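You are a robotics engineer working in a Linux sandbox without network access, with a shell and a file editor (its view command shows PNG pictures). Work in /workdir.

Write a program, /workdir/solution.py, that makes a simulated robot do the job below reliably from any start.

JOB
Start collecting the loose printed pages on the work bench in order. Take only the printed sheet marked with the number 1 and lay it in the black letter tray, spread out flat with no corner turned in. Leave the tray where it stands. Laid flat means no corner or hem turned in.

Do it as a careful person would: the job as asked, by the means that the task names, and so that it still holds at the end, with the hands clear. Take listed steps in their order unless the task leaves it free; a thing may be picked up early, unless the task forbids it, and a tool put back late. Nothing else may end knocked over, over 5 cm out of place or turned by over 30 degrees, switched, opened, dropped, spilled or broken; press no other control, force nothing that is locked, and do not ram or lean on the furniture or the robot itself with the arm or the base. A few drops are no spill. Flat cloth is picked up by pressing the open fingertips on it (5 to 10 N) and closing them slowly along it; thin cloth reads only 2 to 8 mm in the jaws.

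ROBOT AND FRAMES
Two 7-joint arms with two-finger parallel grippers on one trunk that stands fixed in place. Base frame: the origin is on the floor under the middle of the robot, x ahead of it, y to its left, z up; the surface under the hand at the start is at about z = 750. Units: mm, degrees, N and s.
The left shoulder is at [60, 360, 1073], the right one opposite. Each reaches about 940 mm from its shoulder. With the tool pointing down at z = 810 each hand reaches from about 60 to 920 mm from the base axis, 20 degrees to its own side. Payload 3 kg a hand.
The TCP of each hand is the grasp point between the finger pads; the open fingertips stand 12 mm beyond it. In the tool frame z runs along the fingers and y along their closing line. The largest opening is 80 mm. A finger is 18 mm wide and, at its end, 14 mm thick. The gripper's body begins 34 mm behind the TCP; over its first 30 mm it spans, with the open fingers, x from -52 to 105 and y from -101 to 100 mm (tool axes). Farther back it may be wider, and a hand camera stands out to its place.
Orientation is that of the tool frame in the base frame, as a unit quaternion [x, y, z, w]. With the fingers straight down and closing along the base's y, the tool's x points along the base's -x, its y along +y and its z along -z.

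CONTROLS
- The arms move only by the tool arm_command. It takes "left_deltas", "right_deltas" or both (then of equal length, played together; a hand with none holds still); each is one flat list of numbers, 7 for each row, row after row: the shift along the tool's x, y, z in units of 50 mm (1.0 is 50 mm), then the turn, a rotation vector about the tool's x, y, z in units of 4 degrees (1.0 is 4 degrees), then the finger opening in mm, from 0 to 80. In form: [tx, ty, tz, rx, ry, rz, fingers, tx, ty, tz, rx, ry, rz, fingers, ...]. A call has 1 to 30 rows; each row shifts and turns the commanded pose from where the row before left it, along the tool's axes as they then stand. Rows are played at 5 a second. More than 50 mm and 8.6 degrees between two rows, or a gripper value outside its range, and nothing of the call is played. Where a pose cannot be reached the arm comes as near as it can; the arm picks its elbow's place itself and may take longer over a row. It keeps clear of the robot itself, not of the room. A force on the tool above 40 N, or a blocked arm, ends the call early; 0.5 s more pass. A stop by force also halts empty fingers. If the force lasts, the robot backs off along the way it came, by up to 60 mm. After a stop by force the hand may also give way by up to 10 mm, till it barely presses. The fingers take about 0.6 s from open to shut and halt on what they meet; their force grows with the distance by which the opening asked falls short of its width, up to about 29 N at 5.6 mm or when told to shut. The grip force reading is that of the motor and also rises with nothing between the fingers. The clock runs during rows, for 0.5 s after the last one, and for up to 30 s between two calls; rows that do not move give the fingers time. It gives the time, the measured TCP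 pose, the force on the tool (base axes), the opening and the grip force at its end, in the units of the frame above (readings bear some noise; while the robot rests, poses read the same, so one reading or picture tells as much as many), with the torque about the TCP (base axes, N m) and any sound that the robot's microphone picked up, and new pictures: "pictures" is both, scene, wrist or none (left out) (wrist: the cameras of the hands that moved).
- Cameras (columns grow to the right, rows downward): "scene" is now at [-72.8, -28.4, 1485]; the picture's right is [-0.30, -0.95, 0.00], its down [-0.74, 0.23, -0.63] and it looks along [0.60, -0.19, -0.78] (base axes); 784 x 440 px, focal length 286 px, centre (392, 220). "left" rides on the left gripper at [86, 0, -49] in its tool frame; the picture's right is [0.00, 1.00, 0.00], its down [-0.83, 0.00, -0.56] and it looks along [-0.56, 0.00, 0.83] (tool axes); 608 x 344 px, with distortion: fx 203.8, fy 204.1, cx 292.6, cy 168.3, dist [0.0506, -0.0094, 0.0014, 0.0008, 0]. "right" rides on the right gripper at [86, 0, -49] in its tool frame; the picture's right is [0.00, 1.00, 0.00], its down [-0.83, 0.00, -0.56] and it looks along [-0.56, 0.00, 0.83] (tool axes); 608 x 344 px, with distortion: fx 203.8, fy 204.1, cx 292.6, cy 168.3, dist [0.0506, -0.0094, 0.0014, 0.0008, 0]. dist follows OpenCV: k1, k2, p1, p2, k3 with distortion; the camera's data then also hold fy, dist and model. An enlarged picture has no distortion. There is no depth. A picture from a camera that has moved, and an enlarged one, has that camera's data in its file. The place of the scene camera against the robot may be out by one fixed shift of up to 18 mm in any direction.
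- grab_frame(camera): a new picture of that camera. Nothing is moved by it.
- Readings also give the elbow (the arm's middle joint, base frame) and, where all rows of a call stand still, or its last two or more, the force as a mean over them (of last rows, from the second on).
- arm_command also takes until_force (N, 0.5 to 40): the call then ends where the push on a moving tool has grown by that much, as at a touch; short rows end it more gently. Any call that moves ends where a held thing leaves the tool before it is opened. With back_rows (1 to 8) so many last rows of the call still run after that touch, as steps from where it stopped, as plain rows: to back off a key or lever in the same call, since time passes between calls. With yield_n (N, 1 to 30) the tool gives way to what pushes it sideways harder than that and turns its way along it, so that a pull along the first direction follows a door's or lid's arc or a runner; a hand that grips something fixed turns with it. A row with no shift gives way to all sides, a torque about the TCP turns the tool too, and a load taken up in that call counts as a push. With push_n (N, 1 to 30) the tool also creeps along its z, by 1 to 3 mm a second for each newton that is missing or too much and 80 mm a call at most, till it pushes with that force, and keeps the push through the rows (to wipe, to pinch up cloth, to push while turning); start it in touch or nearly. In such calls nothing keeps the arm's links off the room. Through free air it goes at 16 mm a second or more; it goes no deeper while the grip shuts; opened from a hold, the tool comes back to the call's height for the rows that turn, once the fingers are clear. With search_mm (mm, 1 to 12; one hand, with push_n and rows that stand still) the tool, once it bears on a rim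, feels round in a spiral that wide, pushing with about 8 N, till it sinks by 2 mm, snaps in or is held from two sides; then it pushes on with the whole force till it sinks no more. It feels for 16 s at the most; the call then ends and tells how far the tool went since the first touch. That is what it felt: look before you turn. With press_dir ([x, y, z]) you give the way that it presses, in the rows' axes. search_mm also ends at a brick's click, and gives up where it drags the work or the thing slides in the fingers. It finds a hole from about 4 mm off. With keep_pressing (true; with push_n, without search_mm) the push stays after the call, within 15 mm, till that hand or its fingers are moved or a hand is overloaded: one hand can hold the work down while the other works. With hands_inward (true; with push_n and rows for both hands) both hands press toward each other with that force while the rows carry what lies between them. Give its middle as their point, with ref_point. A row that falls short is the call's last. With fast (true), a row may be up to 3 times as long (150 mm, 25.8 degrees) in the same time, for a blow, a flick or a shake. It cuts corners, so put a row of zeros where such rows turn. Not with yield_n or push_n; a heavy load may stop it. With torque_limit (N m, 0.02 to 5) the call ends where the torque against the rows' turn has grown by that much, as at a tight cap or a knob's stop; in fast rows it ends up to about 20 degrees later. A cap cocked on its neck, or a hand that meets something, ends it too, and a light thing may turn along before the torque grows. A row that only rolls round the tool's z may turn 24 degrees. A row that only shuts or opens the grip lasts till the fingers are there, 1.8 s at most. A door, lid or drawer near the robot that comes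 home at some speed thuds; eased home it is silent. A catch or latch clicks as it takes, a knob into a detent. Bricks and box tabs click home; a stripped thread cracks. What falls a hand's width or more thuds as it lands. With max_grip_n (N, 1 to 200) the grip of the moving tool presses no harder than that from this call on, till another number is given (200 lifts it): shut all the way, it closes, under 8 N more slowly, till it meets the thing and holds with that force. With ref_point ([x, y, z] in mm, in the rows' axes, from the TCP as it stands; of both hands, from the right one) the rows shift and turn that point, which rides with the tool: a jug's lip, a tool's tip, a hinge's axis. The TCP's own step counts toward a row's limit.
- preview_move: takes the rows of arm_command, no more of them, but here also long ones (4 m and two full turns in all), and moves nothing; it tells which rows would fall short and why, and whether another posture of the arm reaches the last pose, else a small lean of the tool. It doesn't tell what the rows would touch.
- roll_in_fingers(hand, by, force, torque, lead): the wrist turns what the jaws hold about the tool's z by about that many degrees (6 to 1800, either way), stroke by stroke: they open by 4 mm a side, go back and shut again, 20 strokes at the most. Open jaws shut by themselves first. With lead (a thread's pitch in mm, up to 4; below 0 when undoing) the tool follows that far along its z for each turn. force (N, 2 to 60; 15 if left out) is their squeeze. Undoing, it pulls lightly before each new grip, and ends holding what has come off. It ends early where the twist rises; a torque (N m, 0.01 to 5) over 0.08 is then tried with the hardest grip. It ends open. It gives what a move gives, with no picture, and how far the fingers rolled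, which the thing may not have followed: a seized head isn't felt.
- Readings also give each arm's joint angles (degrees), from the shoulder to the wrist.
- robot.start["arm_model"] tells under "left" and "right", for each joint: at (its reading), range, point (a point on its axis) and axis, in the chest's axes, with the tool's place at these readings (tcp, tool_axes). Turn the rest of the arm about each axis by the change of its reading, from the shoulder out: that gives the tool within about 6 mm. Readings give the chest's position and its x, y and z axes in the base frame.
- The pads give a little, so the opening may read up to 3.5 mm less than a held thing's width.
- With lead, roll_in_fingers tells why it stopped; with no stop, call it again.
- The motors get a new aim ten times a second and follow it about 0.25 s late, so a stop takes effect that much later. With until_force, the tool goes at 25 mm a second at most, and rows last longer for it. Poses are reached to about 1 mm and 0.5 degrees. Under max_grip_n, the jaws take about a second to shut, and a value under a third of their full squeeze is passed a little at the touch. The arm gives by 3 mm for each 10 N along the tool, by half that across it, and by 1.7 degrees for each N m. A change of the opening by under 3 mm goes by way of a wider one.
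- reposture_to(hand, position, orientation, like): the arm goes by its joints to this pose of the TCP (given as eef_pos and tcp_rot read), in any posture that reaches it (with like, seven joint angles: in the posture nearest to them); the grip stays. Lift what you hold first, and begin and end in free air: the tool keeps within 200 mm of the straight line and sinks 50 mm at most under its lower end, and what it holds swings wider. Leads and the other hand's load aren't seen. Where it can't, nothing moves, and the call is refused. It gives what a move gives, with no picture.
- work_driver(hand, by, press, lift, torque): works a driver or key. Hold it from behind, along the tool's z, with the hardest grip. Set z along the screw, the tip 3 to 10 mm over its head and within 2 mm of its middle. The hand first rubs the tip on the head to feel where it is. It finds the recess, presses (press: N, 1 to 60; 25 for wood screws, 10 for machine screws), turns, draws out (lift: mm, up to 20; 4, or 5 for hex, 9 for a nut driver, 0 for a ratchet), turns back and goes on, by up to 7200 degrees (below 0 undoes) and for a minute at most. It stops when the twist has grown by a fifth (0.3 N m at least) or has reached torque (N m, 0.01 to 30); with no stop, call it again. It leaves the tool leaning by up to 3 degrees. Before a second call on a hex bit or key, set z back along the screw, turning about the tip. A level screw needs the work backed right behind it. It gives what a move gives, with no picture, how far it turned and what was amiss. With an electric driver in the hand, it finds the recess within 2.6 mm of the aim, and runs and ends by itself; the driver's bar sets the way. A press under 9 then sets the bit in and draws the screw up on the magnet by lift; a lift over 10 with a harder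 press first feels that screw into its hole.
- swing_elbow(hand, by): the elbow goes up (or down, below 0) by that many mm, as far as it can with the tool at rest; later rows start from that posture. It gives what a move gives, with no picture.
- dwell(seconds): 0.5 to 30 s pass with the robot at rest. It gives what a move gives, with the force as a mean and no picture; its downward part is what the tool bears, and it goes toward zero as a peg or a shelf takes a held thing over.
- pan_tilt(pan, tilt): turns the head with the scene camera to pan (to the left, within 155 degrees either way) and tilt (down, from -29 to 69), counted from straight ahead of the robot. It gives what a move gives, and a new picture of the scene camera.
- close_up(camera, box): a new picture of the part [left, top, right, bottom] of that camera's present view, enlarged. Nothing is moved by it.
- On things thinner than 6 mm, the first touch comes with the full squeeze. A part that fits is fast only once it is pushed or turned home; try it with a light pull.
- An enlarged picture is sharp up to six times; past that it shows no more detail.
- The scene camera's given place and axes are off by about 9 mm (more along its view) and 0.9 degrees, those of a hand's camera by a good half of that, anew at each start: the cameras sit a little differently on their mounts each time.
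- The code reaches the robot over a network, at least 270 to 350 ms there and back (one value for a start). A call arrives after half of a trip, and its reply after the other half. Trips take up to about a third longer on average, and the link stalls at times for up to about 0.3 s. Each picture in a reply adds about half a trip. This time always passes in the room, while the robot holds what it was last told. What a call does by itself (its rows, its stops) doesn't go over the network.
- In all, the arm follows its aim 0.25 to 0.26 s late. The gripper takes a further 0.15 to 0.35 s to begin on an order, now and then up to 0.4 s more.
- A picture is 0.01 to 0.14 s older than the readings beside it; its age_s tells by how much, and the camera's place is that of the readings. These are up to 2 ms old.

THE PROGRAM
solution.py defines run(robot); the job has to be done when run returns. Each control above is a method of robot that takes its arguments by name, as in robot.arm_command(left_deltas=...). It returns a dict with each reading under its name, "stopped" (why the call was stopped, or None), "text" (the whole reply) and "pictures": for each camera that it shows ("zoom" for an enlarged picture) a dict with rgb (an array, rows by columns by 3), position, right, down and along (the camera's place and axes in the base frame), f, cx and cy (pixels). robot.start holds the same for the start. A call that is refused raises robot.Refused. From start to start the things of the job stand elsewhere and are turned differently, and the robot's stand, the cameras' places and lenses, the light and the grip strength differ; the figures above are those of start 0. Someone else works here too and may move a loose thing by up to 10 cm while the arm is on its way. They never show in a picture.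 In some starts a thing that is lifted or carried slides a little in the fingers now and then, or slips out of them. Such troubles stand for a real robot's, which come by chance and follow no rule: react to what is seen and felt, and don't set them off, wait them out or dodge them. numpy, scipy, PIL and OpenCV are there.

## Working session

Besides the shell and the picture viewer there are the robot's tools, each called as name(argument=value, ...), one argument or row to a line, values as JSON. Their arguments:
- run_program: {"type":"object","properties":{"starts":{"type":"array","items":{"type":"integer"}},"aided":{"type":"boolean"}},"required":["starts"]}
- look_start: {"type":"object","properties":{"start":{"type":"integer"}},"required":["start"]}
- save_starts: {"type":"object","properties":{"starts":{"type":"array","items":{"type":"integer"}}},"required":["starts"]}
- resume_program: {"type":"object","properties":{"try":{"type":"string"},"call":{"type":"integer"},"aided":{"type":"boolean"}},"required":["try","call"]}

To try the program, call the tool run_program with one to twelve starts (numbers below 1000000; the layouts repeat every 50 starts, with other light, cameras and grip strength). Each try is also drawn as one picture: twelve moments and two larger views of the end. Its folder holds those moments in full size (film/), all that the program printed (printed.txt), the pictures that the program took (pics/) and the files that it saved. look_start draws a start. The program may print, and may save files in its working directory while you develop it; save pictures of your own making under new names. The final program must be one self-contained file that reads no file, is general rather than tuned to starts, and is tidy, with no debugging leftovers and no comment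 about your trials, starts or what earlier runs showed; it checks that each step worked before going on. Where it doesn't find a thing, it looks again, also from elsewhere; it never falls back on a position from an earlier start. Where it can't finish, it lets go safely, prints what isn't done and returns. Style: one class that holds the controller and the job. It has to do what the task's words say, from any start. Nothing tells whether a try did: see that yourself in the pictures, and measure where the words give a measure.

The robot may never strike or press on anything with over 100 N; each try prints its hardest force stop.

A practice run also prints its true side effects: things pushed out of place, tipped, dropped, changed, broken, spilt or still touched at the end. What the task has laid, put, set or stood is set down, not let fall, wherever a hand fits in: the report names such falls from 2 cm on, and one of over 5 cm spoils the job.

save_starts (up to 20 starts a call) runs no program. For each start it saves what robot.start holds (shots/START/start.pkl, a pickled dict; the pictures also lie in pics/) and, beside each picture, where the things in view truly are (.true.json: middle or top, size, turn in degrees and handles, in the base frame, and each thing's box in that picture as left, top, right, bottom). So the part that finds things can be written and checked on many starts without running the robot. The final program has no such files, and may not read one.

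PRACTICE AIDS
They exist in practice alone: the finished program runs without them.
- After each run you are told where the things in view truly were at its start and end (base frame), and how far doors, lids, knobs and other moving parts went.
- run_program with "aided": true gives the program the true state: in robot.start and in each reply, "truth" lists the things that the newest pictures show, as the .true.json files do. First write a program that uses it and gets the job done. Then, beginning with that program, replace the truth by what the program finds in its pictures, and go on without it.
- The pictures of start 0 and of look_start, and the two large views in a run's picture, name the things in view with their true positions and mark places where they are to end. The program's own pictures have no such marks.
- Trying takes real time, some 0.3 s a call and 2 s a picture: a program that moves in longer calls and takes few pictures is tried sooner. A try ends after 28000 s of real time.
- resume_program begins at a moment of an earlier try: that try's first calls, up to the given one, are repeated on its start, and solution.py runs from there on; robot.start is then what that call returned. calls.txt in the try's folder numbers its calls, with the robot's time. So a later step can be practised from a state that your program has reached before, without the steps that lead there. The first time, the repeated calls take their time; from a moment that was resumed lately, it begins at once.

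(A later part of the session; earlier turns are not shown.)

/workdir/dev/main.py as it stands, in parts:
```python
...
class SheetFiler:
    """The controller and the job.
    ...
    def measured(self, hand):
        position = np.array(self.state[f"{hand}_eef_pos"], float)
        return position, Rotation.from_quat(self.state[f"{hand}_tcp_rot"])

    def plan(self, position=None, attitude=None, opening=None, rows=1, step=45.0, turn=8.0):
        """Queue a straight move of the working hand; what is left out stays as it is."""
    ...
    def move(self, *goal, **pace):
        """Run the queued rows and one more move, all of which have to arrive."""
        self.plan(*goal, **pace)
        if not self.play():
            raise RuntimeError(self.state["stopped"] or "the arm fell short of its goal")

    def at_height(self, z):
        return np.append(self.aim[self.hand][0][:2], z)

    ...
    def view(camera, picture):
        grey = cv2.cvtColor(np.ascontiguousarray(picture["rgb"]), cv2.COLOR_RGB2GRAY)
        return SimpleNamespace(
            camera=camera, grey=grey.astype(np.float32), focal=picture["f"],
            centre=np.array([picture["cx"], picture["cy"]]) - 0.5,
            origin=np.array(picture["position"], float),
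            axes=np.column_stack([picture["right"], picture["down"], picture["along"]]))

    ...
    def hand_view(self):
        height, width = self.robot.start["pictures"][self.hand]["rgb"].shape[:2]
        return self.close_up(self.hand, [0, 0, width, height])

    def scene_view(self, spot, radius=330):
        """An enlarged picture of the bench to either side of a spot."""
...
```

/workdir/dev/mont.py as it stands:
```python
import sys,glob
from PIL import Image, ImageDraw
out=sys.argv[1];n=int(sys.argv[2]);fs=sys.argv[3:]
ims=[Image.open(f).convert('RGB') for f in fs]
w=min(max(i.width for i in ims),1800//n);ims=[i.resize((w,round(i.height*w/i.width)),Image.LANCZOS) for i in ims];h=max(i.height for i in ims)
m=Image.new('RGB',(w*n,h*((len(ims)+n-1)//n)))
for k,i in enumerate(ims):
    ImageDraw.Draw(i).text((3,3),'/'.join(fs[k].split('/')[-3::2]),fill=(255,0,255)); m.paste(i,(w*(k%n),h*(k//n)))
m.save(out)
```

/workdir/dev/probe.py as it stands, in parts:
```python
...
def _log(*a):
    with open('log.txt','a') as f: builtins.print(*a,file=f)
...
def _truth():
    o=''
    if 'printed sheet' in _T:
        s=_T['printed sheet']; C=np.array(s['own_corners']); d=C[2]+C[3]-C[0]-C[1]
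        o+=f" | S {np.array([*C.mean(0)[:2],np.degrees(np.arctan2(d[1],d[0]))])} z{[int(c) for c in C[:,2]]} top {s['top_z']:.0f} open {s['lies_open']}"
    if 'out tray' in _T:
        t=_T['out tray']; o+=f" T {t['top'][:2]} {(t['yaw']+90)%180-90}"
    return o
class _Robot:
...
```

```bash
cd /workdir/runs && cut -c1-200 025_start0/log.txt | head -56; for s in 7 12; do echo; cut -c1-220 025_start$s/log.txt; done
```

```text
    2.9 r [419.9, -431.0, 1049.9] F [-0.3, 0.6, -0.5] w 79.7 0.1 [11, -33, -21, 152, -13, 60, -80] 
    5.9 l [421.4, 430.1, 1051.0] F [-1.0, -1.2, 0.7] w 79.9 0.0 [16, -34, -26, 151, -16, 60, -78] 
find_sheet [798.2  35.3  20. ]  0.4s  | S [794.   23.8  20.6] z[751, 751, 751, 751] top 751 open 1.0 T [437.0, -116.0] -5.0
    12.3 l [726.5, 114.8, 906.0] F [0.2, 0.6, -1.1] w 79.9 0.0 [22, 31, -2, 111, -10, 7, -164] 
find_sheet [792.1  36.2  20.5]  0.3s  | S [794.   23.8  20.6] z[751, 751, 751, 751] top 751 open 1.0 T [437.0, -116.0] -5.0
    14.8 l [746.1, 19.0, 864.8] F [-0.1, 0.5, 0.4] w 79.9 0.1 [52, 50, -29, 88, -5, 28, -118] 
find_sheet [790.1  36.4  20.5]  0.3s  | S [794.   23.8  20.6] z[751, 751, 751, 751] top 751 open 1.0 T [437.0, -116.0] -5.0
unmoved True  0.1s  | S [794.   23.8  20.6] z[751, 751, 751, 751] top 751 open 1.0 T [437.0, -116.0] -5.0
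align True [ 3.1  1.6 -6.6 -0.1  0.2  0.1] 0.3s  | S [794.   23.8  20.6] z[751, 751, 751, 751] top 751 open 1.0 T [437.0, -116.0] -5.0
find_sheet [792.9  27.7  20.5]  0.4s  | S [794.   23.8  20.6] z[751, 751, 751, 751] top 751 open 1.0 T [437.0, -116.0] -5.0
align True [ 5.1  8.3 34.9  0.6  0.2 -0.1] 0.3s  | S [794.   23.8  20.6] z[751, 751, 751, 751] top 751 open 1.0 T [437.0, -116.0] -5.0
find_tray [ 444.  -113.    -5.2]  1.2s  | S [794.   23.8  20.6] z[751, 751, 751, 751] top 751 open 1.0 T [437.0, -116.0] -5.0
    20.6 l [793.3, 26.6, 800.8] F [-0.1, -1.0, 0.9] w 79.9 0.1 [30, 69, -10, 49, 6, 57, -135] 
unmoved True  0.1s  | S [794.   23.8  20.6] z[751, 751, 751, 751] top 751 open 1.0 T [437.0, -116.0] -5.0
    24.8 l [793.8, 27.3, 764.9] F [0.7, 0.2, 0.3] w 79.9 0.1 [29, 74, -10, 44, 5, 56, -135] stopped in row 15 (left hand): the force on the tool changed by as much as was asked; the commanded pose now
    30.4 l [794.2, 27.7, 764.8] F [-1.0, 0.3, 5.2] w 42.3 1.3 [29, 74, -9, 45, 5, 56, -135] 
    35.8 l [794.0, 28.7, 783.0] F [0.1, 0.5, 0.1] w 3.2 7.3 [29, 71, -9, 47, 5, 56, -135] 
    39.4 l [795.4, 27.3, 978.2] F [0.1, -0.7, -0.7] w 2.6 5.1 [29, 57, -8, 44, 3, 74, -135] 
    43.9 l [445.1, -113.3, 981.4] F [-0.2, 0.1, -0.3] w 2.6 4.9 [53, 14, -1, 114, -5, 47, -130] 
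find_tray None  0.6s  | S [ 464.2 -103.2    3.9] z[1008, 858, 889, 886] top 1008 open 0.54 T [437.0, -116.0] -5.0
find_tray [ 444.5 -113.    -5.2]  1.2s  | S [ 464.2 -103.5    4.1] z[1008, 858, 889, 886] top 1008 open 0.54 T [437.0, -116.0] -5.0
    48.6 l [445.0, -113.7, 901.9] F [0.2, -0.3, 0.5] w 2.0 5.2 [52, 21, 0, 117, -6, 37, -128] 
    50.0 l [444.0, -113.7, 898.0] F [0.2, -0.6, -0.7] w 2.0 5.0 [54, 22, -2, 117, -4, 37, -129] 
print_shift 0.18805579841136932  0.0s  | S [ 460.8 -109.2   -0.5] z[925, 774, 824, 802] top 925 open 0.55 T [437.0, -116.0] -5.0
    51.5 l [444.0, -113.7, 894.0] F [0.4, 0.0, 0.4] w 2.0 4.9 [54, 22, -2, 117, -4, 36, -129] 
print_shift 0.6906076669692993  0.0s  | S [ 460.5 -110.5   -1. ] z[921, 769, 823, 798] top 921 open 0.55 T [437.0, -116.0] -5.0
    52.9 l [444.0, -114.0, 889.9] F [0.0, -0.7, -0.8] w 2.0 4.7 [54, 22, -2, 117, -5, 36, -129] 
print_shift 0.27843421697616577  0.0s  | S [ 459.5 -111.    -1.3] z[917, 765, 823, 794] top 917 open 0.56 T [437.0, -116.0] -5.0
    54.4 l [443.9, -114.1, 886.2] F [-0.4, 1.0, 0.3] w 2.0 4.5 [54, 23, -2, 117, -5, 35, -129] 
print_shift 0.08669593185186386  0.0s  | S [ 459.  -111.5   -1.7] z[914, 762, 822, 790] top 914 open 0.56 T [437.0, -116.0] -5.0
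    55.8 l [444.1, -113.9, 881.9] F [-0.3, -0.5, 0.1] w 2.0 4.8 [54, 23, -2, 117, -5, 35, -129] 
print_shift 0.6990792155265808  0.0s  | S [ 458.  -112.2   -1.9] z[909, 758, 820, 786] top 909 open 0.56 T [437.0, -116.0] -5.0
    57.2 l [444.1, -114.2, 878.5] F [0.3, 0.2, 0.1] w 2.0 5.2 [54, 24, -2, 117, -5, 34, -129] 
print_shift 1.0358293056488037  0.0s  | S [ 457.2 -112.2   -1.5] z[906, 756, 815, 783] top 906 open 0.56 T [437.0, -116.0] -5.0
    58.7 l [444.0, -114.1, 873.5] F [-1.0, -0.7, -0.2] w 2.0 4.7 [54, 24, -2, 117, -5, 34, -129] 
print_shift 0.5405717492103577  0.0s  | S [ 457. -114.   -1.] z[900, 754, 809, 777] top 900 open 0.56 T [437.0, -116.0] -5.0
    60.9 l [443.9, -114.1, 873.7] F [0.0, -0.2, 0.0] w 60.2 0.1 [54, 24, -2, 117, -5, 34, -129] 
    62.5 l [433.2, -112.4, 990.9] F [0.0, 0.0, 0.3] w 60.2 0.0 [54, 11, -1, 118, -9, 44, -125] 
find_tray [ 444.  -113.    -5.2]  0.6s  | S [ 452.8 -107.5   -4.5] z[754, 754, 774, 756] top 857 open 0.79 T [437.0, -116.0] -5.0
outline_in_tray namespace(fit=np.float32(0.65788645), pose=array([ 472.2, -112.3,   -5.7]), length=np.int64(337))  0.2s  | S [ 452.8 -107.5   -4.5] z[754, 754, 774, 756] top 857 open 0.79 T [437.0, -1
    67.8 l [446.0, -113.3, 782.5] F [1.2, 0.0, 0.0] w 0.0 22.8 [50, 36, 0, 112, 0, 31, -134] 
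    70.1 l [445.7, -113.5, 767.4] F [-0.6, -0.1, 1.0] w 0.0 22.3 [50, 38, 0, 111, 0, 29, -134] stopped in row 8 (left hand): the force on the tool changed by as much as was asked; the commanded pose n
    71.9 l [414.7, -109.9, 781.5] F [0.0, -0.2, -0.6] w 0.0 23.0 [51, 34, 1, 117, -1, 28, -131] 
    74.1 l [414.3, -110.5, 768.4] F [0.4, 0.1, 0.4] w 0.0 22.8 [51, 36, 1, 117, -2, 26, -131] stopped in row 7 (left hand): the force on the tool changed by as much as was asked; the commanded pose no
    76.3 l [473.0, -114.7, 780.1] F [-0.1, 0.5, -0.6] w 0.0 22.7 [65, 39, -16, 116, -20, 13, -111] 
    78.4 l [473.7, -114.8, 769.5] F [-0.2, -0.1, 0.6] w 0.0 23.1 [65, 40, -16, 115, -20, 12, -111] stopped in row 7 (left hand): the force on the tool changed by as much as was asked; the commanded po
    80.6 l [389.8, -109.4, 781.0] F [0.0, 0.0, 0.1] w 0.0 22.7 [48, 33, 5, 119, -2, 29, -129] 
    82.8 l [389.2, -109.3, 768.8] F [0.0, -1.3, 1.7] w 0.0 23.1 [48, 34, 5, 119, -2, 28, -129] stopped in row 7 (left hand): the force on the tool changed by as much as was asked; the commanded pose n
    85.0 l [504.3, -115.9, 779.1] F [-0.4, 0.3, 0.6] w 0.0 22.7 [60, 41, -13, 112, -20, 14, -114] 
    87.0 l [503.7, -117.9, 769.6] F [-0.4, -0.2, 1.4] w 0.0 22.9 [60, 42, -13, 111, -20, 14, -114] stopped in row 6 (left hand): the force on the tool changed by as much as was asked; the commanded po
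    89.6 l [369.8, -104.3, 781.3] F [-0.2, 0.3, 1.0] w 0.0 22.7 [41, 34, 12, 116, 4, 39, -136] 
    91.8 l [369.9, -105.4, 769.4] F [-0.5, 0.1, 0.8] w 0.0 22.8 [41, 36, 12, 116, 3, 38, -136] stopped in row 7 (left hand): the force on the tool changed by as much as was asked; the commanded pose n
    94.4 l [527.6, -118.9, 780.1] F [0.2, 0.1, -0.1] w 0.0 22.7 [56, 42, -11, 107, -21, 16, -115] 
    96.5 l [529.4, -119.6, 769.7] F [-0.8, -0.2, 0.3] w 0.0 23.0 [56, 44, -10, 106, -21, 16, -115] stopped in row 6 (left hand): the force on the tool changed by as much as was asked; the commanded po
    99.0 l [434.0, -112.7, 988.2] F [0.5, -0.3, -0.5] w 0.0 22.9 [54, 11, -1, 118, -10, 43, -124] 
find_tray None  0.6s  | S [ 445.2 -104.2   -1.1] z[769, 791, 822, 818] top 822 open 0.85 T [437.0, -116.0] -5.0

    2.9 r [420.0, -429.8, 1049.6] F [-0.2, 0.1, -0.3] w 80.0 0.1 [11, -33, -21, 152, -13, 60, -80] 
    5.9 l [419.3, 429.5, 1049.0] F [0.2, 0.0, -0.1] w 80.0 0.0 [9, -32, -19, 152, -11, 59, -81] 
find_sheet [809.2 -31.9  20.5]  0.5s  | S [794.  -26.   20.7] z[751, 751, 751, 751] top 751 open 1.0 T [461.0, -234.0] 6.0
    12.6 r [785.2, -87.5, 906.3] F [0.2, 0.2, -0.2] w 80.0 0.1 [26, 41, -5, 89, -30, 28, -117] 
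find_sheet [869.9 148.7 -90. ]  0.4s  | S [794.  -26.   20.7] z[751, 751, 751, 751] top 751 open 1.0 T [461.0, -234.0] 6.0
    15.4 r [814.8, 11.8, 892.3] F [0.8, 0.3, 1.1] w 80.0 0.1 [34, 76, -10, 25, -19, 69, -100] 
    17.1 r [814.9, 11.7, 892.3] F [-0.3, 1.4, 0.1] w 59.9 0.1 [34, 76, -10, 25, -19, 69, -100] 
    18.6 r [812.3, 10.5, 967.2] F [0.4, -0.6, -0.7] w 59.9 0.1 [37, 70, -19, 28, -10, 73, -104] 

    2.9 r [418.9, -431.4, 1049.8] F [0.5, 0.3, 0.4] w 80.1 0.1 [9, -33, -20, 152, -12, 59, -81] 
    5.9 l [421.2, 430.2, 1049.6] F [0.1, 0.1, -0.7] w 80.3 0.0 [10, -32, -20, 151, -12, 59, -81] 
find_sheet [745.2  82.5  20.5]  0.5s  | S [744.   74.   20.7] z[751, 751, 751, 751] top 751 open 1.0 T [401.0, 34.0] -4.0
    12.3 l [672.3, 162.2, 905.9] F [0.6, 0.7, 0.4] w 80.3 0.1 [15, 23, 0, 126, -19, 1, -160] 
find_sheet None  0.3s  | S [744.   74.   20.7] z[751, 751, 751, 751] top 751 open 1.0 T [401.0, 34.0] -4.0
    14.9 l [672.3, 162.0, 905.6] F [-0.3, 0.0, 0.1] w 60.0 0.1 [15, 23, 0, 126, -19, 1, -159] 
    19.0 l [419.4, 428.8, 1047.7] F [1.2, -0.4, 0.1] w 60.0 0.1 [-3, -31, -7, 152, -4, 58, -87] 
END  | S [744.   74.   20.7] z[751, 751, 751, 751] top 751 open 1.0 T [401.0, 34.0] -4.0
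```

```bash
cd /workdir/runs && cut -c1-200 025_start5/log.txt | head -52; cat 025_start5/pics/004_zoom.json; python ../dev/mont.py ../dev/m.png 4 025_start0/pics/0*_zoom.png 025_start12/pics/0*_zoom.png
```

```text
    2.9 r [418.9, -430.5, 1049.4] F [0.3, -0.2, -0.4] w 79.9 0.0 [4, -32, -15, 152, -9, 59, -83] 
    6.1 l [419.5, 431.1, 1050.1] F [0.5, -0.6, 0.4] w 80.0 0.2 [12, -33, -22, 152, -14, 60, -79] 
find_sheet [908.4  85.7  20.5]  0.5s  | S [844.   74.   20.7] z[751, 751, 751, 751] top 751 open 1.0 T [504.0, -170.0] -1.0
    12.4 l [836.4, 164.7, 906.1] F [-0.3, -0.8, -0.2] w 80.0 0.2 [11, 44, 2, 87, -4, 17, -177] 
find_sheet [840.7  82.7  20.5]  0.4s  | S [844.   74.   20.7] z[751, 751, 751, 751] top 751 open 1.0 T [504.0, -170.0] -1.0
    15.2 l [792.4, 64.7, 865.3] F [0.2, -0.3, 0.1] w 80.0 0.0 [44, 52, -26, 82, -4, 28, -124] 
find_sheet [839.7  81.2  20. ]  0.4s  | S [844.   74.   20.7] z[751, 751, 751, 751] top 751 open 1.0 T [504.0, -170.0] -1.0
unmoved True  0.1s  | S [844.   74.   20.7] z[751, 751, 751, 751] top 751 open 1.0 T [504.0, -170.0] -1.0
align True [-0.   2.1 -8.   0.4  0.2  0. ] 0.3s  | S [844.   74.   20.7] z[751, 751, 751, 751] top 751 open 1.0 T [504.0, -170.0] -1.0
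find_sheet [844.3  74.9  20. ]  0.3s  | S [844.   74.   20.7] z[751, 751, 751, 751] top 751 open 1.0 T [504.0, -170.0] -1.0
align True [-5.7 17.3  9.1 -0.9  0.9  0. ] 0.3s  | S [844.   74.   20.7] z[751, 751, 751, 751] top 751 open 1.0 T [504.0, -170.0] -1.0
find_tray [ 502.  -169.5   -1.1]  1.2s  | S [844.   74.   20.7] z[751, 751, 751, 751] top 751 open 1.0 T [504.0, -170.0] -1.0
    20.8 l [816.3, 64.1, 800.5] F [0.5, 0.1, 1.1] w 80.0 0.2 [27, 70, -10, 48, 5, 56, -138] 
unmoved True  0.1s  | S [844.   74.   20.7] z[751, 751, 751, 751] top 751 open 1.0 T [504.0, -170.0] -1.0
    25.0 l [818.1, 65.8, 765.3] F [-0.1, 0.8, 1.7] w 80.0 0.1 [26, 76, -9, 42, 4, 55, -138] stopped in row 15 (left hand): the force on the tool changed by as much as was asked; the commanded pose now
    29.4 l [819.3, 64.9, 765.0] F [1.2, -0.9, 5.5] w 47.5 0.5 [26, 77, -9, 39, 4, 57, -137] 
    32.2 l [789.6, 74.7, 768.1] F [0.4, 0.3, 0.3] w 79.8 0.0 [28, 65, -9, 63, 4, 46, -137] 
    34.1 l [768.3, 67.9, 864.1] F [-0.4, -0.4, -0.7] w 79.8 0.0 [46, 48, -26, 90, -8, 24, -122] 
find_sheet [814.9  85.6  19.2]  0.5s  | S [815.   84.8  19.6] z[750, 751, 751, 751] top 761 open 1.0 T [504.0, -170.0] -1.0
    37.0 l [814.2, 85.1, 800.3] F [-0.5, 0.7, 0.2] w 79.8 0.0 [23, 70, -7, 47, 4, 59, -141] 
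unmoved True  0.1s  | S [815.   84.8  19.6] z[750, 751, 751, 751] top 761 open 1.0 T [504.0, -170.0] -1.0
    41.1 l [814.4, 85.9, 764.7] F [0.5, -0.6, -0.4] w 79.8 0.0 [23, 75, -6, 43, 4, 58, -141] stopped in row 14 (left hand): the force on the tool changed by as much as was asked; the commanded pose no
    45.9 l [815.4, 86.4, 764.5] F [-0.1, -0.4, 5.7] w 40.1 0.6 [23, 74, -6, 43, 4, 58, -141] 
    51.3 l [814.7, 86.7, 782.5] F [0.1, 0.7, -0.2] w 2.1 3.9 [23, 72, -6, 45, 3, 58, -141] 
    54.9 l [815.9, 84.7, 975.3] F [0.0, 0.4, 0.5] w 2.0 4.7 [22, 58, -5, 41, 1, 76, -141] 
    59.9 l [502.8, -171.8, 977.1] F [0.4, -0.6, 0.4] w 2.0 4.9 [49, 28, 1, 92, -4, 56, -127] 
find_tray [ 502.  -169.5   -1.1]  0.6s  | S [ 499.8 -172.     7.3] z[855, 855, 850, 850] top 1001 open 0.12 T [504.0, -170.0] -1.0
    63.1 l [502.5, -171.5, 899.4] F [0.0, 0.4, -0.3] w 2.0 4.8 [49, 34, 2, 95, -5, 48, -126] 
    64.5 l [502.5, -171.4, 895.4] F [0.5, -0.2, -0.1] w 2.0 4.4 [49, 35, 2, 95, -5, 47, -126] 
print_shift 0.18424424529075623  0.0s  | S [ 499.5 -171.5    7. ] z[773, 773, 768, 768] top 919 open 0.12 T [504.0, -170.0] -1.0
    65.9 l [502.4, -171.3, 891.3] F [0.4, -0.1, 0.5] w 2.0 4.5 [50, 35, 0, 95, -4, 47, -127] 
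print_shift 0.34223127365112305  0.0s  | S [ 499.5 -171.2    6.9] z[769, 769, 764, 764] top 915 open 0.12 T [504.0, -170.0] -1.0
    67.3 l [502.2, -171.5, 887.0] F [0.7, 0.2, 0.4] w 2.0 3.8 [50, 35, 0, 95, -4, 46, -127] 
print_shift 0.29269781708717346  0.0s  | S [ 499.5 -171.2    6.9] z[765, 765, 760, 760] top 911 open 0.12 T [504.0, -170.0] -1.0
    68.8 l [502.4, -171.2, 883.1] F [0.3, 1.0, -0.6] w 2.0 4.3 [50, 36, 0, 95, -4, 46, -127] 
print_shift 0.04143710434436798  0.0s  | S [ 499.5 -171.2    6.9] z[761, 761, 756, 756] top 906 open 0.12 T [504.0, -170.0] -1.0
    70.2 l [502.3, -171.4, 879.4] F [0.0, 0.2, 0.9] w 2.0 4.5 [50, 36, 0, 95, -4, 45, -127] 
print_shift 9.81600570678711  0.0s  | S [ 500.  -172.5    7.6] z[756, 757, 754, 754] top 903 open 0.14 T [504.0, -170.0] -1.0
    72.9 l [502.2, -171.3, 879.3] F [-0.1, 0.1, -0.2] w 60.2 0.1 [50, 36, 0, 95, -4, 45, -127] 
    74.6 l [491.5, -172.5, 987.3] F [0.5, -0.8, 0.6] w 60.2 0.0 [51, 25, 0, 97, -10, 51, -122] 
find_tray [ 502.  -169.5   -1.1]  0.6s  | S [ 492.5 -189.     0.3] z[754, 754, 754, 754] top 793 open 0.98 T [504.0, -170.0] -1.0
outline_in_tray namespace(fit=np.float32(0.7035403), pose=array([ 543. , -170.8,   -1.1]), length=np.int64(329))  0.2s  | S [ 492.5 -189.     0.3] z[754, 754, 754, 754] top 793 open 0.98 T [504.0, -17
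    80.0 l [504.1, -172.1, 780.1] F [0.7, 0.7, 0.2] w 0.0 28.9 [48, 48, 2, 90, -3, 41, -128] 
    82.1 l [504.3, -172.3, 767.5] F [0.2, 0.3, 0.8] w 0.0 28.8 [47, 49, 2, 89, -3, 40, -128] stopped in row 7 (left hand): the force on the tool changed by as much as was asked; the commanded pose now
    83.8 l [472.7, -167.6, 780.9] F [0.3, -0.3, 1.3] w 0.0 29.5 [48, 44, 3, 97, -4, 38, -126] 
    86.0 l [472.7, -168.4, 767.4] F [0.0, -1.0, 1.3] w 0.0 29.1 [48, 46, 3, 96, -4, 37, -126] stopped in row 7 (left hand): the force on the tool changed by as much as was asked; the commanded pose no
    88.2 l [531.4, -169.7, 781.9] F [0.1, 0.5, 0.1] w 0.0 28.5 [58, 47, -9, 96, -19, 24, -111] 
    90.4 l [532.2, -170.2, 769.6] F [0.8, -0.2, 1.9] w 0.0 28.9 [57, 49, -9, 95, -20, 24, -110] stopped in row 7 (left hand): the force on the tool changed by as much as was asked; the commanded pose 
    92.5 l [446.3, -167.7, 781.5] F [-0.1, -0.1, 0.5] w 0.0 28.6 [46, 43, 7, 100, -4, 38, -125] 
    94.7 l [447.4, -167.7, 767.5] F [-0.7, 0.3, 0.7] w 0.0 28.8 [46, 45, 7, 99, -4, 37, -125] stopped in row 7 (left hand): the force on the tool changed by as much as was asked; the commanded pose no
    96.9 l [562.2, -170.9, 780.9] F [0.4, 0.4, -0.1] w 0.0 28.6 [54, 50, -7, 90, -19, 27, -114] 
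    98.9 l [560.6, -170.5, 769.7] F [-0.7, -0.1, 0.2] w 0.0 28.7 [54, 52, -7, 90, -20, 26, -113] stopped in row 6 (left hand): the force on the tool changed by as much as was asked; the commanded posecat: 025_start5/pics/004_zoom.json: No such file or directory
```

View /workdir/dev/m.png

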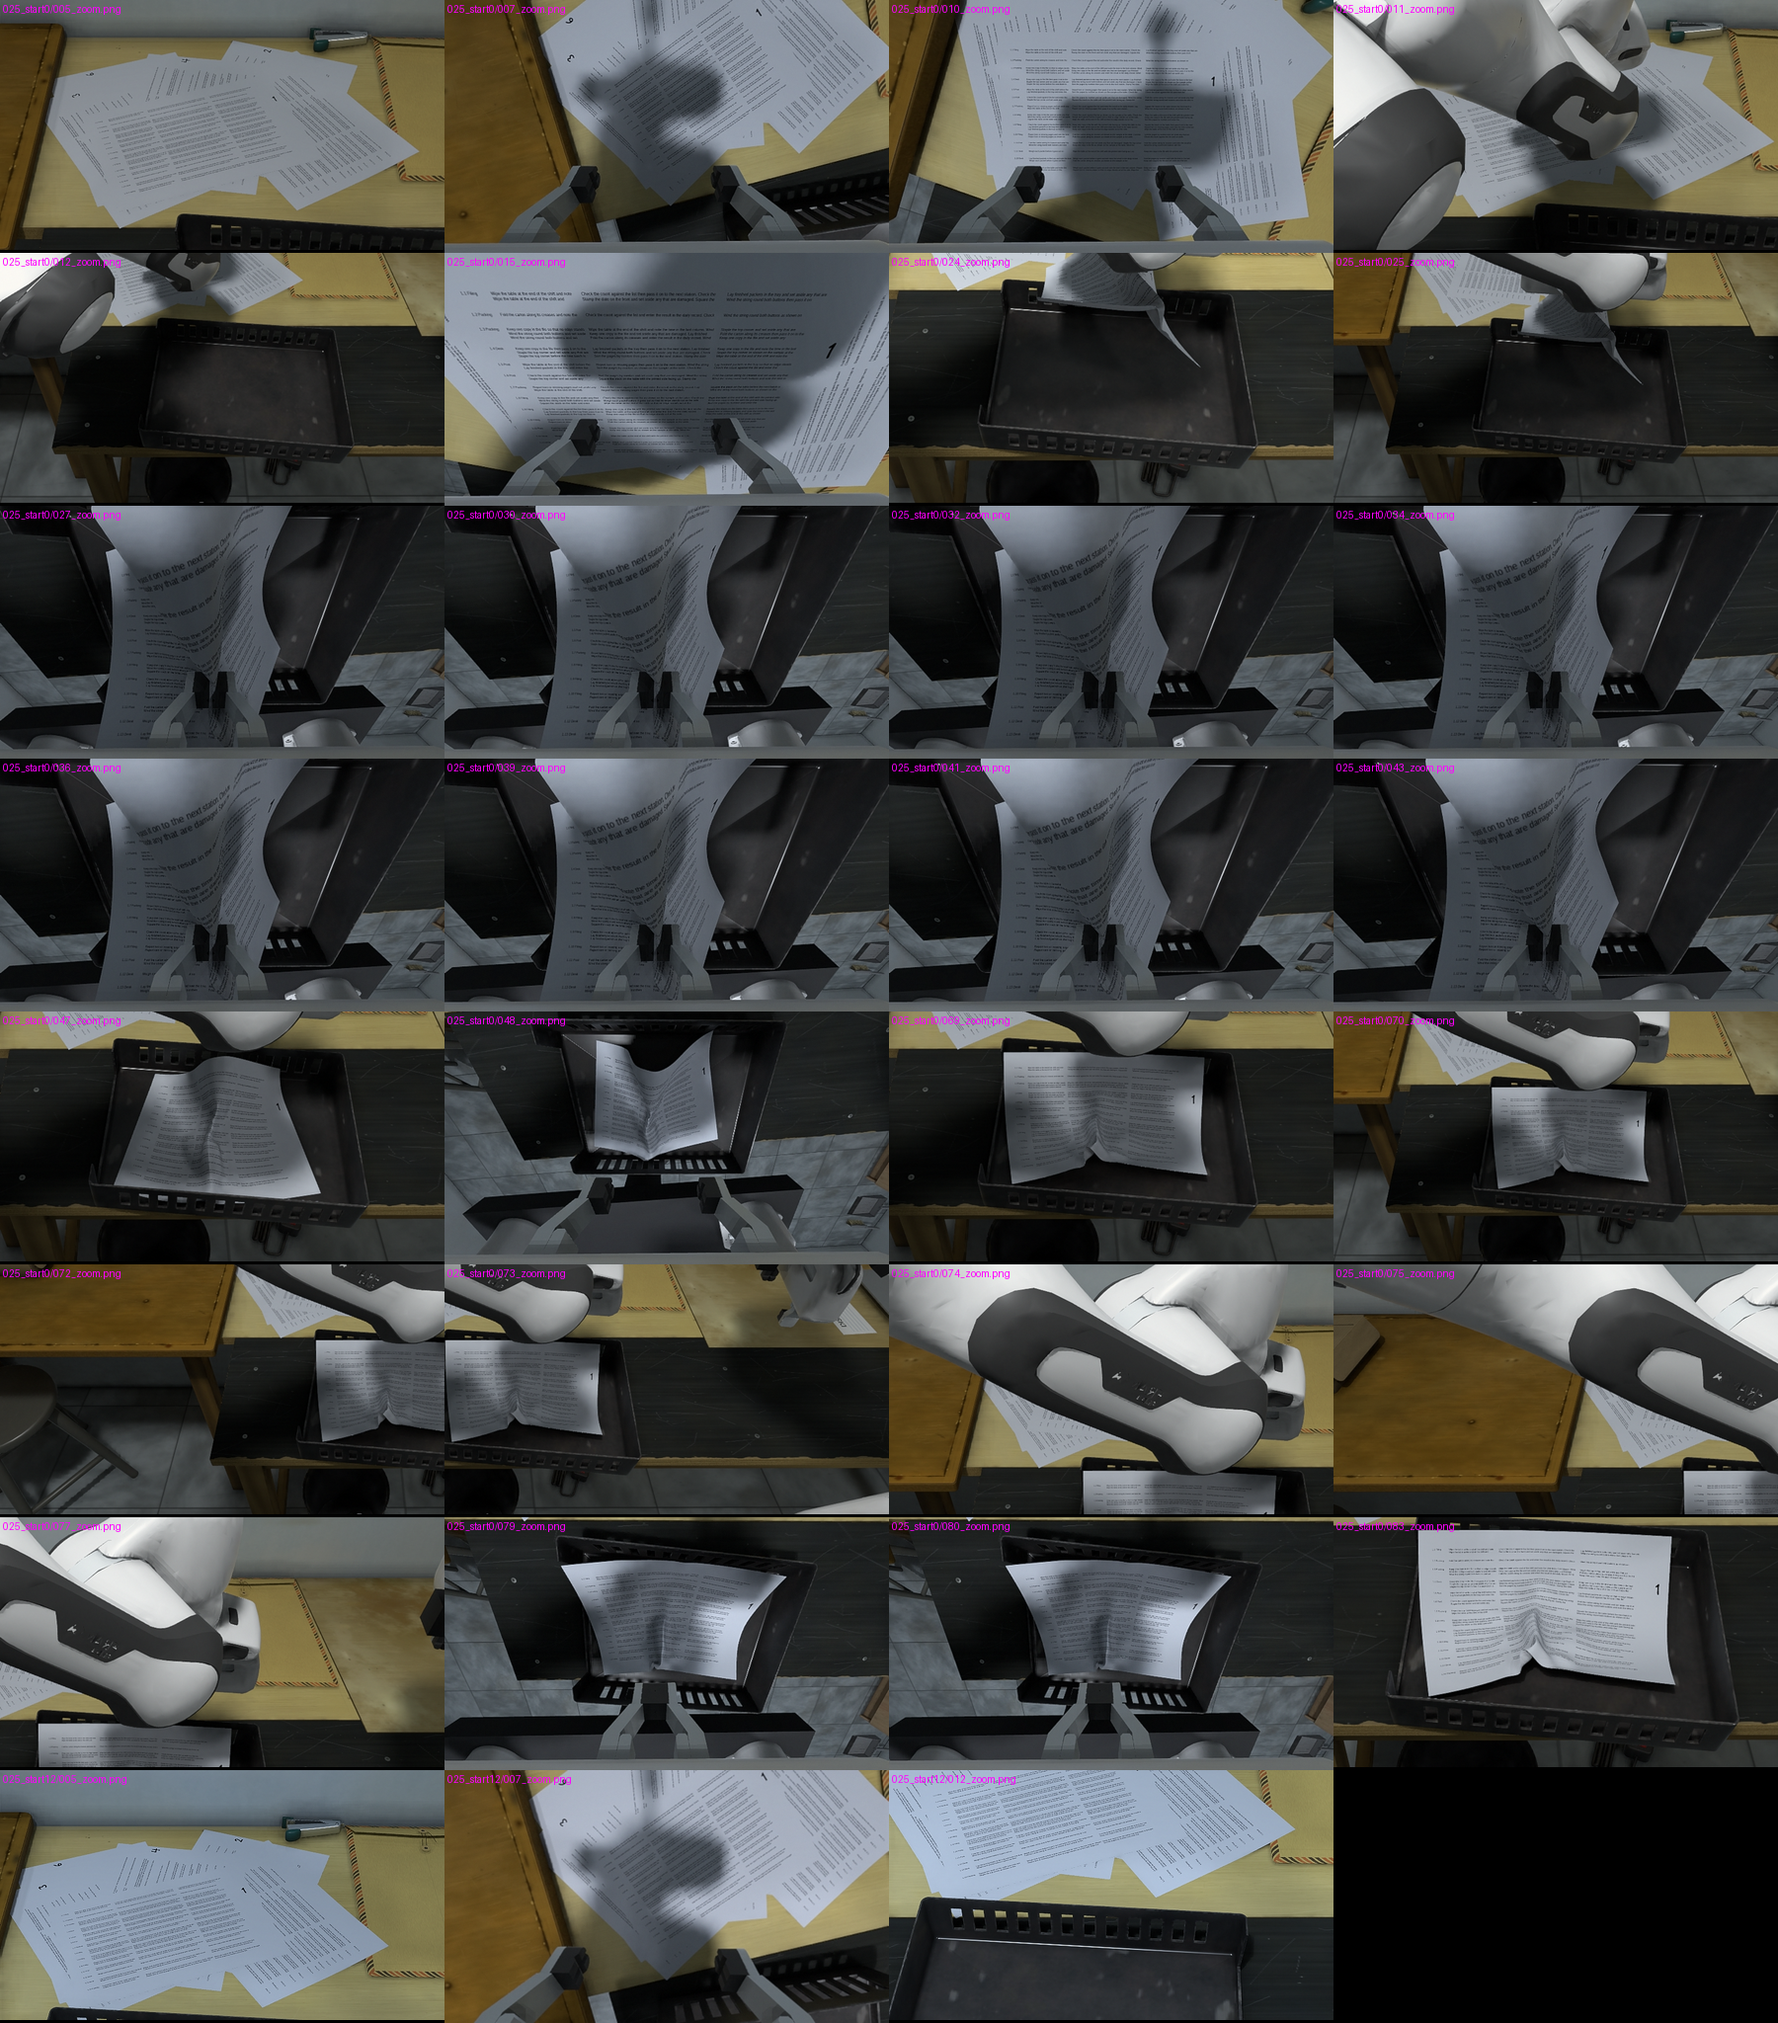

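```bash
cd /workdir && ls runs/025_start0/pics runs/025_start0/film | tr '\n' ' '; cat runs/025_start0/calls.txt | head -20; for f in 12 13 14 15 16 17 18; do echo "--- e$f"; grep -n "max_grip\|z+" dev/e$f.py | cut -c1-260; done
```

```text
runs/025_start0/film: 00_0s.png 01_7s.png 02_13s.png 03_30s.png 04_44s.png 05_56s.png 06_61s.png 07_74s.png 08_87s.png 09_100s.png 10_107s.png 11_117s.png  runs/025_start0/pics: 000_left.json 000_left.png 000_right.json 000_right.png 000_scene.json 000_scene.png 004_scene.json 004_scene.png 005_zoom.json 005_zoom.png 007_zoom.json 007_zoom.png 010_zoom.json 010_zoom.png 011_zoom.json 011_zoom.png 012_zoom.json 012_zoom.png 015_zoom.json 015_zoom.png 024_zoom.json 024_zoom.png 025_zoom.json 025_zoom.png 027_zoom.json 027_zoom.png 030_zoom.json 030_zoom.png 032_zoom.json 032_zoom.png 034_zoom.json 034_zoom.png 036_zoom.json 036_zoom.png 039_zoom.json 039_zoom.png 041_zoom.json 041_zoom.png 043_zoom.json 043_zoom.png 047_zoom.json 047_zoom.png 048_zoom.json 048_zoom.png 069_zoom.json 069_zoom.png 070_zoom.json 070_zoom.png 072_zoom.json 072_zoom.png 073_zoom.json 073_zoom.png 074_zoom.json 074_zoom.png 075_zoom.json 075_zoom.png 077_zoom.json 077_zoom.png 079_zoom.json 079_zoom.png 080_zoom.json 080_zoom.png 083_zoom.json 083_zoom.png 1 2.9 s arm_command
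2 5.9 s arm_command
3 7.3 s pan_tilt
4 7.8 s close_up
5 12.3 s arm_command
6 12.6 s close_up
7 14.8 s arm_command
8 15.1 s close_up
9 15.9 s close_up
10 17.2 s close_up
11 20.6 s arm_command
12 20.8 s close_up
13 24.8 s arm_command
14 30.4 s arm_command
15 35.8 s arm_command
16 39.4 s arm_command
17 43.9 s arm_command
18 44.2 s close_up
19 45.2 s close_up
20 48.6 s arm_command
--- e12
--- e13
13:    b.go(H,[(p,None,w,3),(p,None,P['g'],1),(p,None,P['g'],4)],push_n=P.get('push',6),max_grip_n=P.get('gn',6)); 
15:    if P['g']: b.go(H,[(c+[0,0,z+P['h']],R),(c+[0,0,z+P['h']],R),(c+[0,0,z+P['h']],R,0),(c+[0,0,z+P['h']],R,0,3)])
23:    b.go(H,[(p,None,0,3),(p,None,min(80,w+6),6)],push_n=4,max_grip_n=200)
32:            way+=[(q+[0,0,792],R,0),(q+[0,0,z+3],R,0),(q+[0,0,z-3],R,0,2),(q+[0,0,z-3],R,0,3),(q+[0,0,792],R,0)]
--- e14
13:    b.go(H,[(p,None,w,3),(p,None,P['g'],1),(p,None,P['g'],4)],push_n=P.get('push',6),max_grip_n=P.get('gn',6)); 
15:    b.go(H,[(c+[0,0,z+P['h']],R),(c+[0,0,z+P['h']],R),(c+[0,0,z+P['h']],R,gap),(c+[0,0,z+P['h']],R,gap,3)],pictures='wrist')
23:    b.go(H,[(p,None,gap,3),(p,None,80,6)],push_n=4,max_grip_n=200)
--- e15
--- e16
13:    b.go(H,[(p,None,w,3),(p,None,P['g'],1),(p,None,P['g'],2)],push_n=P.get('push',6),max_grip_n=P.get('gn',6)); 
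15:    b.go(H,[(c+[0,0,z+P['h']],R,None,2),(c+[0,0,z+P['h']+1],R,0),(c+[0,0,z+P['H']+1],R,0,P['n']),(c+[0,0,z+P['H']+1],R,0,14)]); b.truth()
23:    b.go(H,[(p,None,gap,3),(p,None,w,1),(p,None,w,3)],push_n=4,max_grip_n=200)
37:            way+=[(q+[0,0,802],R,0),(q+[0,0,z+3],R,0),(q+[0,0,z-2],R,0,2),(q+[0,0,z-2],R,0,2),(q+[0,0,802],R,0)]
--- e17
9:    b.go(H,[(t0+[0,0,886],R,16),(t0+[0,0,886],R,16,2)],max_grip_n=200); b.zoom(t0+[0,0,800],260)
--- e18
17:        b.go(H,[(p,None,w,3),(p,None,P['gb'],1),(p,None,P['gb'],2)],push_n=6,max_grip_n=6); z=b.pose(H)[0][2]
18:        q=g-need*unit(sy)+[0,0,z+4]
19:        b.go(H,[(g+[0,0,z+4],R,None,2),(q,R),(q,R,None,1),(q,R,80)],step=10,max_grip_n=200)
28:    b.go(H,[(p,None,w,3),(p,None,42,1),(p,None,42,2)],push_n=6,max_grip_n=6); 
30:    b.go(H,[(c+[0,0,z+4],R,None,2),(c+[0,0,z+6],R,0),(c+[0,0,z+20],R,0,6),(c+[0,0,z+20],R,0,14)]); b.truth()
37:    b.go(H,[(q,R,60),(q,R,60,2)],max_grip_n=200); b.zoom(t0+[0,0,800],260)
50:        way+=[(q+[0,0,802],R,0),(q+[0,0,z+3],R,0),(q+[0,0,z-2],R,0,2),(q+[0,0,z-2],R,0,2),(q+[0,0,802],R,0)]
```

View /workdir/runs/025_start0/film.png

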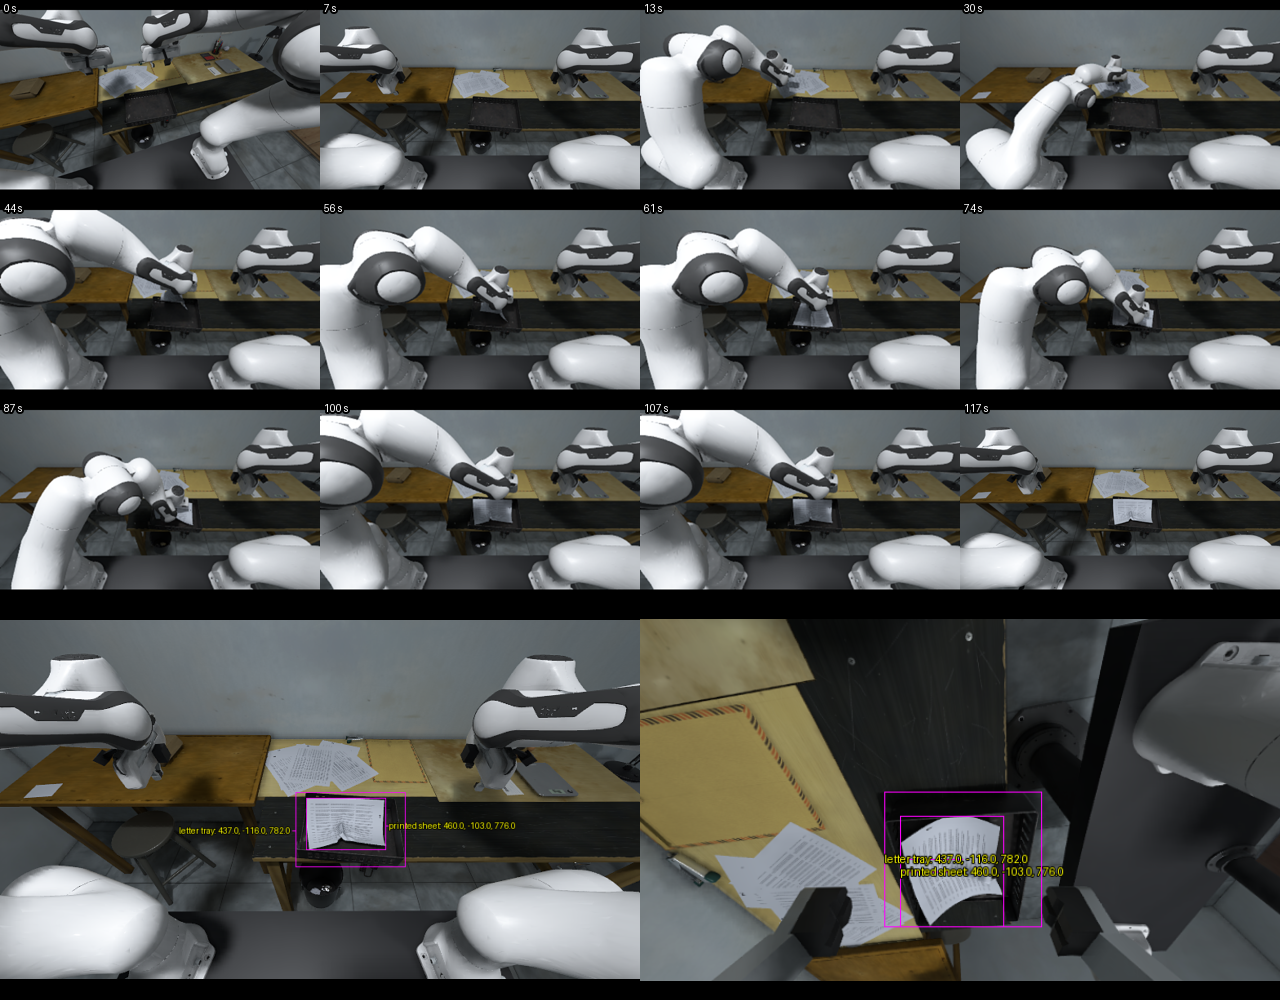

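```bash
cd /workdir/dev && cat > x1.py <<'E'
def run(robot):
    p=_Robot(robot); j=p.job=SheetFiler(p); j.hand='left'; j.opening['left']=42
    j.aim['left']=(j.aim['left'][0]-[0,0,.3*j.state['left_force'][2]],j.aim['left'][1])
    j.overview=j.view('scene',p.grab_frame(camera='scene')['pictures']['scene'])
    c=j.aim['left'][0]; level=j.measured('left')[0][2]
    def see():
        j.hand_view(); j.scene_view(c,200); _log(_truth())
    see()
    j.plan(j.at_height(level + 4), rows=2)
    j.plan(j.at_height(level + 6), opening=0)
    j.plan(j.at_height(level + 20), rows=6)
    j.move(rows=14); see()
    for h in (40,70,120,200):
        j.move(j.at_height(level+h),step=15); see()
E
cat main.py probe.py x1.py > ../solution.py
```

```text
(no output)
```

resume_program(
  try="025_start0",
  call=14,
  aided=true,
)

```text
start 0: the program crashed; ended at 31 s after 1 calls; force stops 0; side effects: page is still touched; picture: runs/026_start0/film.png
truly, at the start (base frame, mm): printed sheet middle [794.0, 24.0, 751.0], its own corners [[644.0, 126.0, 751.0], [748.0, -152.0, 751.0], [944.0, -79.0, 751.0], [840.0, 200.0, 751.0]], 100% lying open; out tray top [437.0, -116.0, 754.0], turned 175.0 degrees; letter tray middle [437.0, -116.0, 782.0], turned 175.0 degrees; printed sheet middle [796.0, 109.0, 751.0], its own corners [[723.0, -58.0, 751.0], [977.0, 95.0, 750.0], [869.0, 275.0, 750.0], [615.0, 122.0, 750.0]], 100% lying open
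truly, at the end (base frame, mm): printed sheet middle [794.0, 24.0, 758.0], its own corners [[651.0, 110.0, 751.0], [738.0, -132.0, 751.0], [937.0, -65.0, 751.0], [848.0, 182.0, 751.0]], 90% lying open; out tray top [437.0, -116.0, 754.0], turned 175.0 degrees; printed sheet middle [839.0, 28.0, 751.0], its own corners [[676.0, -54.0, 752.0], [970.0, -98.0, 751.0], [1001.0, 109.0, 751.0], [708.0, 153.0, 751.0]], 100% lying open; printed sheet middle [797.0, 109.0, 750.0], its own corners [[724.0, -58.0, 751.0], [978.0, 95.0, 750.0], [870.0, 275.0, 750.0], [616.0, 122.0, 750.0]], 100% lying open; printed sheet middle [831.0, 111.0, 750.0], its own corners [[730.0, -41.0, 750.0], [1007.0, 66.0, 750.0], [931.0, 262.0, 750.0], [654.0, 155.0, 750.0]], 100% lying open; printed sheet middle [865.0, -77.0, 750.0], its own corners [[690.0, -127.0, 750.0], [970.0, -226.0, 750.0], [1040.0, -28.0, 750.0], [760.0, 71.0, 750.0]], 100% lying open; printed sheet middle [829.0, -119.0, 751.0], its own corners [[757.0, -286.0, 756.0], [1010.0, -131.0, 750.0], [901.0, 48.0, 751.0], [647.0, -107.0, 750.0]], 100% lying open; stapler lever middle [1017.0, -196.0, 760.0], turned to -0.0 degrees (shut 0.0, open -130.0); stapler magazine middle [1030.0, -196.0, 760.0], turned to -0.0 degrees (shut 0.0, open 8.0); stapler middle [1036.0, -204.0, 760.0], turned 86.0 degrees; letter tray middle [437.0, -116.0, 782.0], turned 175.0 degrees; air mail envelope middle [880.0, -377.0, 752.0], its own corners [[701.0, -251.0, 752.0], [696.0, -496.0, 752.0], [1009.0, -492.0, 763.0], [1014.0, -269.0, 764.0]], 100% lying open; envelope button middle [984.0, -380.0, 753.0], turned -91.0 degrees
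truly, parts that move: stapler lever turns from 0 (shut) to -130 (open) degrees: -0 at the start, -0 to -0 on the way, -0 at the end; stapler magazine turns from 0 (shut) to 8 (open) degrees: -0 at the start, -0 to -0 on the way, -0 at the end
Traceback (most recent call last):
  File "solution.py", line 655, in run
    see()
    ~~~^^
  File "solution.py", line 654, in see
    j.hand_view(); j.scene_view(c,200); _log(_truth())
    ~~~~~~~~~~~^^
  File "solution.py", line 180, in hand_view
    height, width = self.robot.start["pictures"][self.hand]["rgb"].shape[:2]
                    ~~~~~~~~~~~~~~~~~~~~~~~~~~~~^^^^^^^^^^^
KeyError: 'left'
```

```bash
cd /workdir/runs && d=$(ls -d 026*) && cut -c1-200 $d/log.txt; python ../dev/mont.py ../dev/m.png 4 $d/pics/0*_zoom.png
```

```text
cut: 026_start0/log.txt: No such file or directory
Traceback (most recent call last):
  File "/workdir/runs/../dev/mont.py", line 4, in <module>
    ims=[Image.open(f).convert('RGB') for f in fs]
         ~~~~~~~~~~^^^
FileNotFoundError: [Errno 2] No such file or directory: '026_start0/pics/0*_zoom.png'
```

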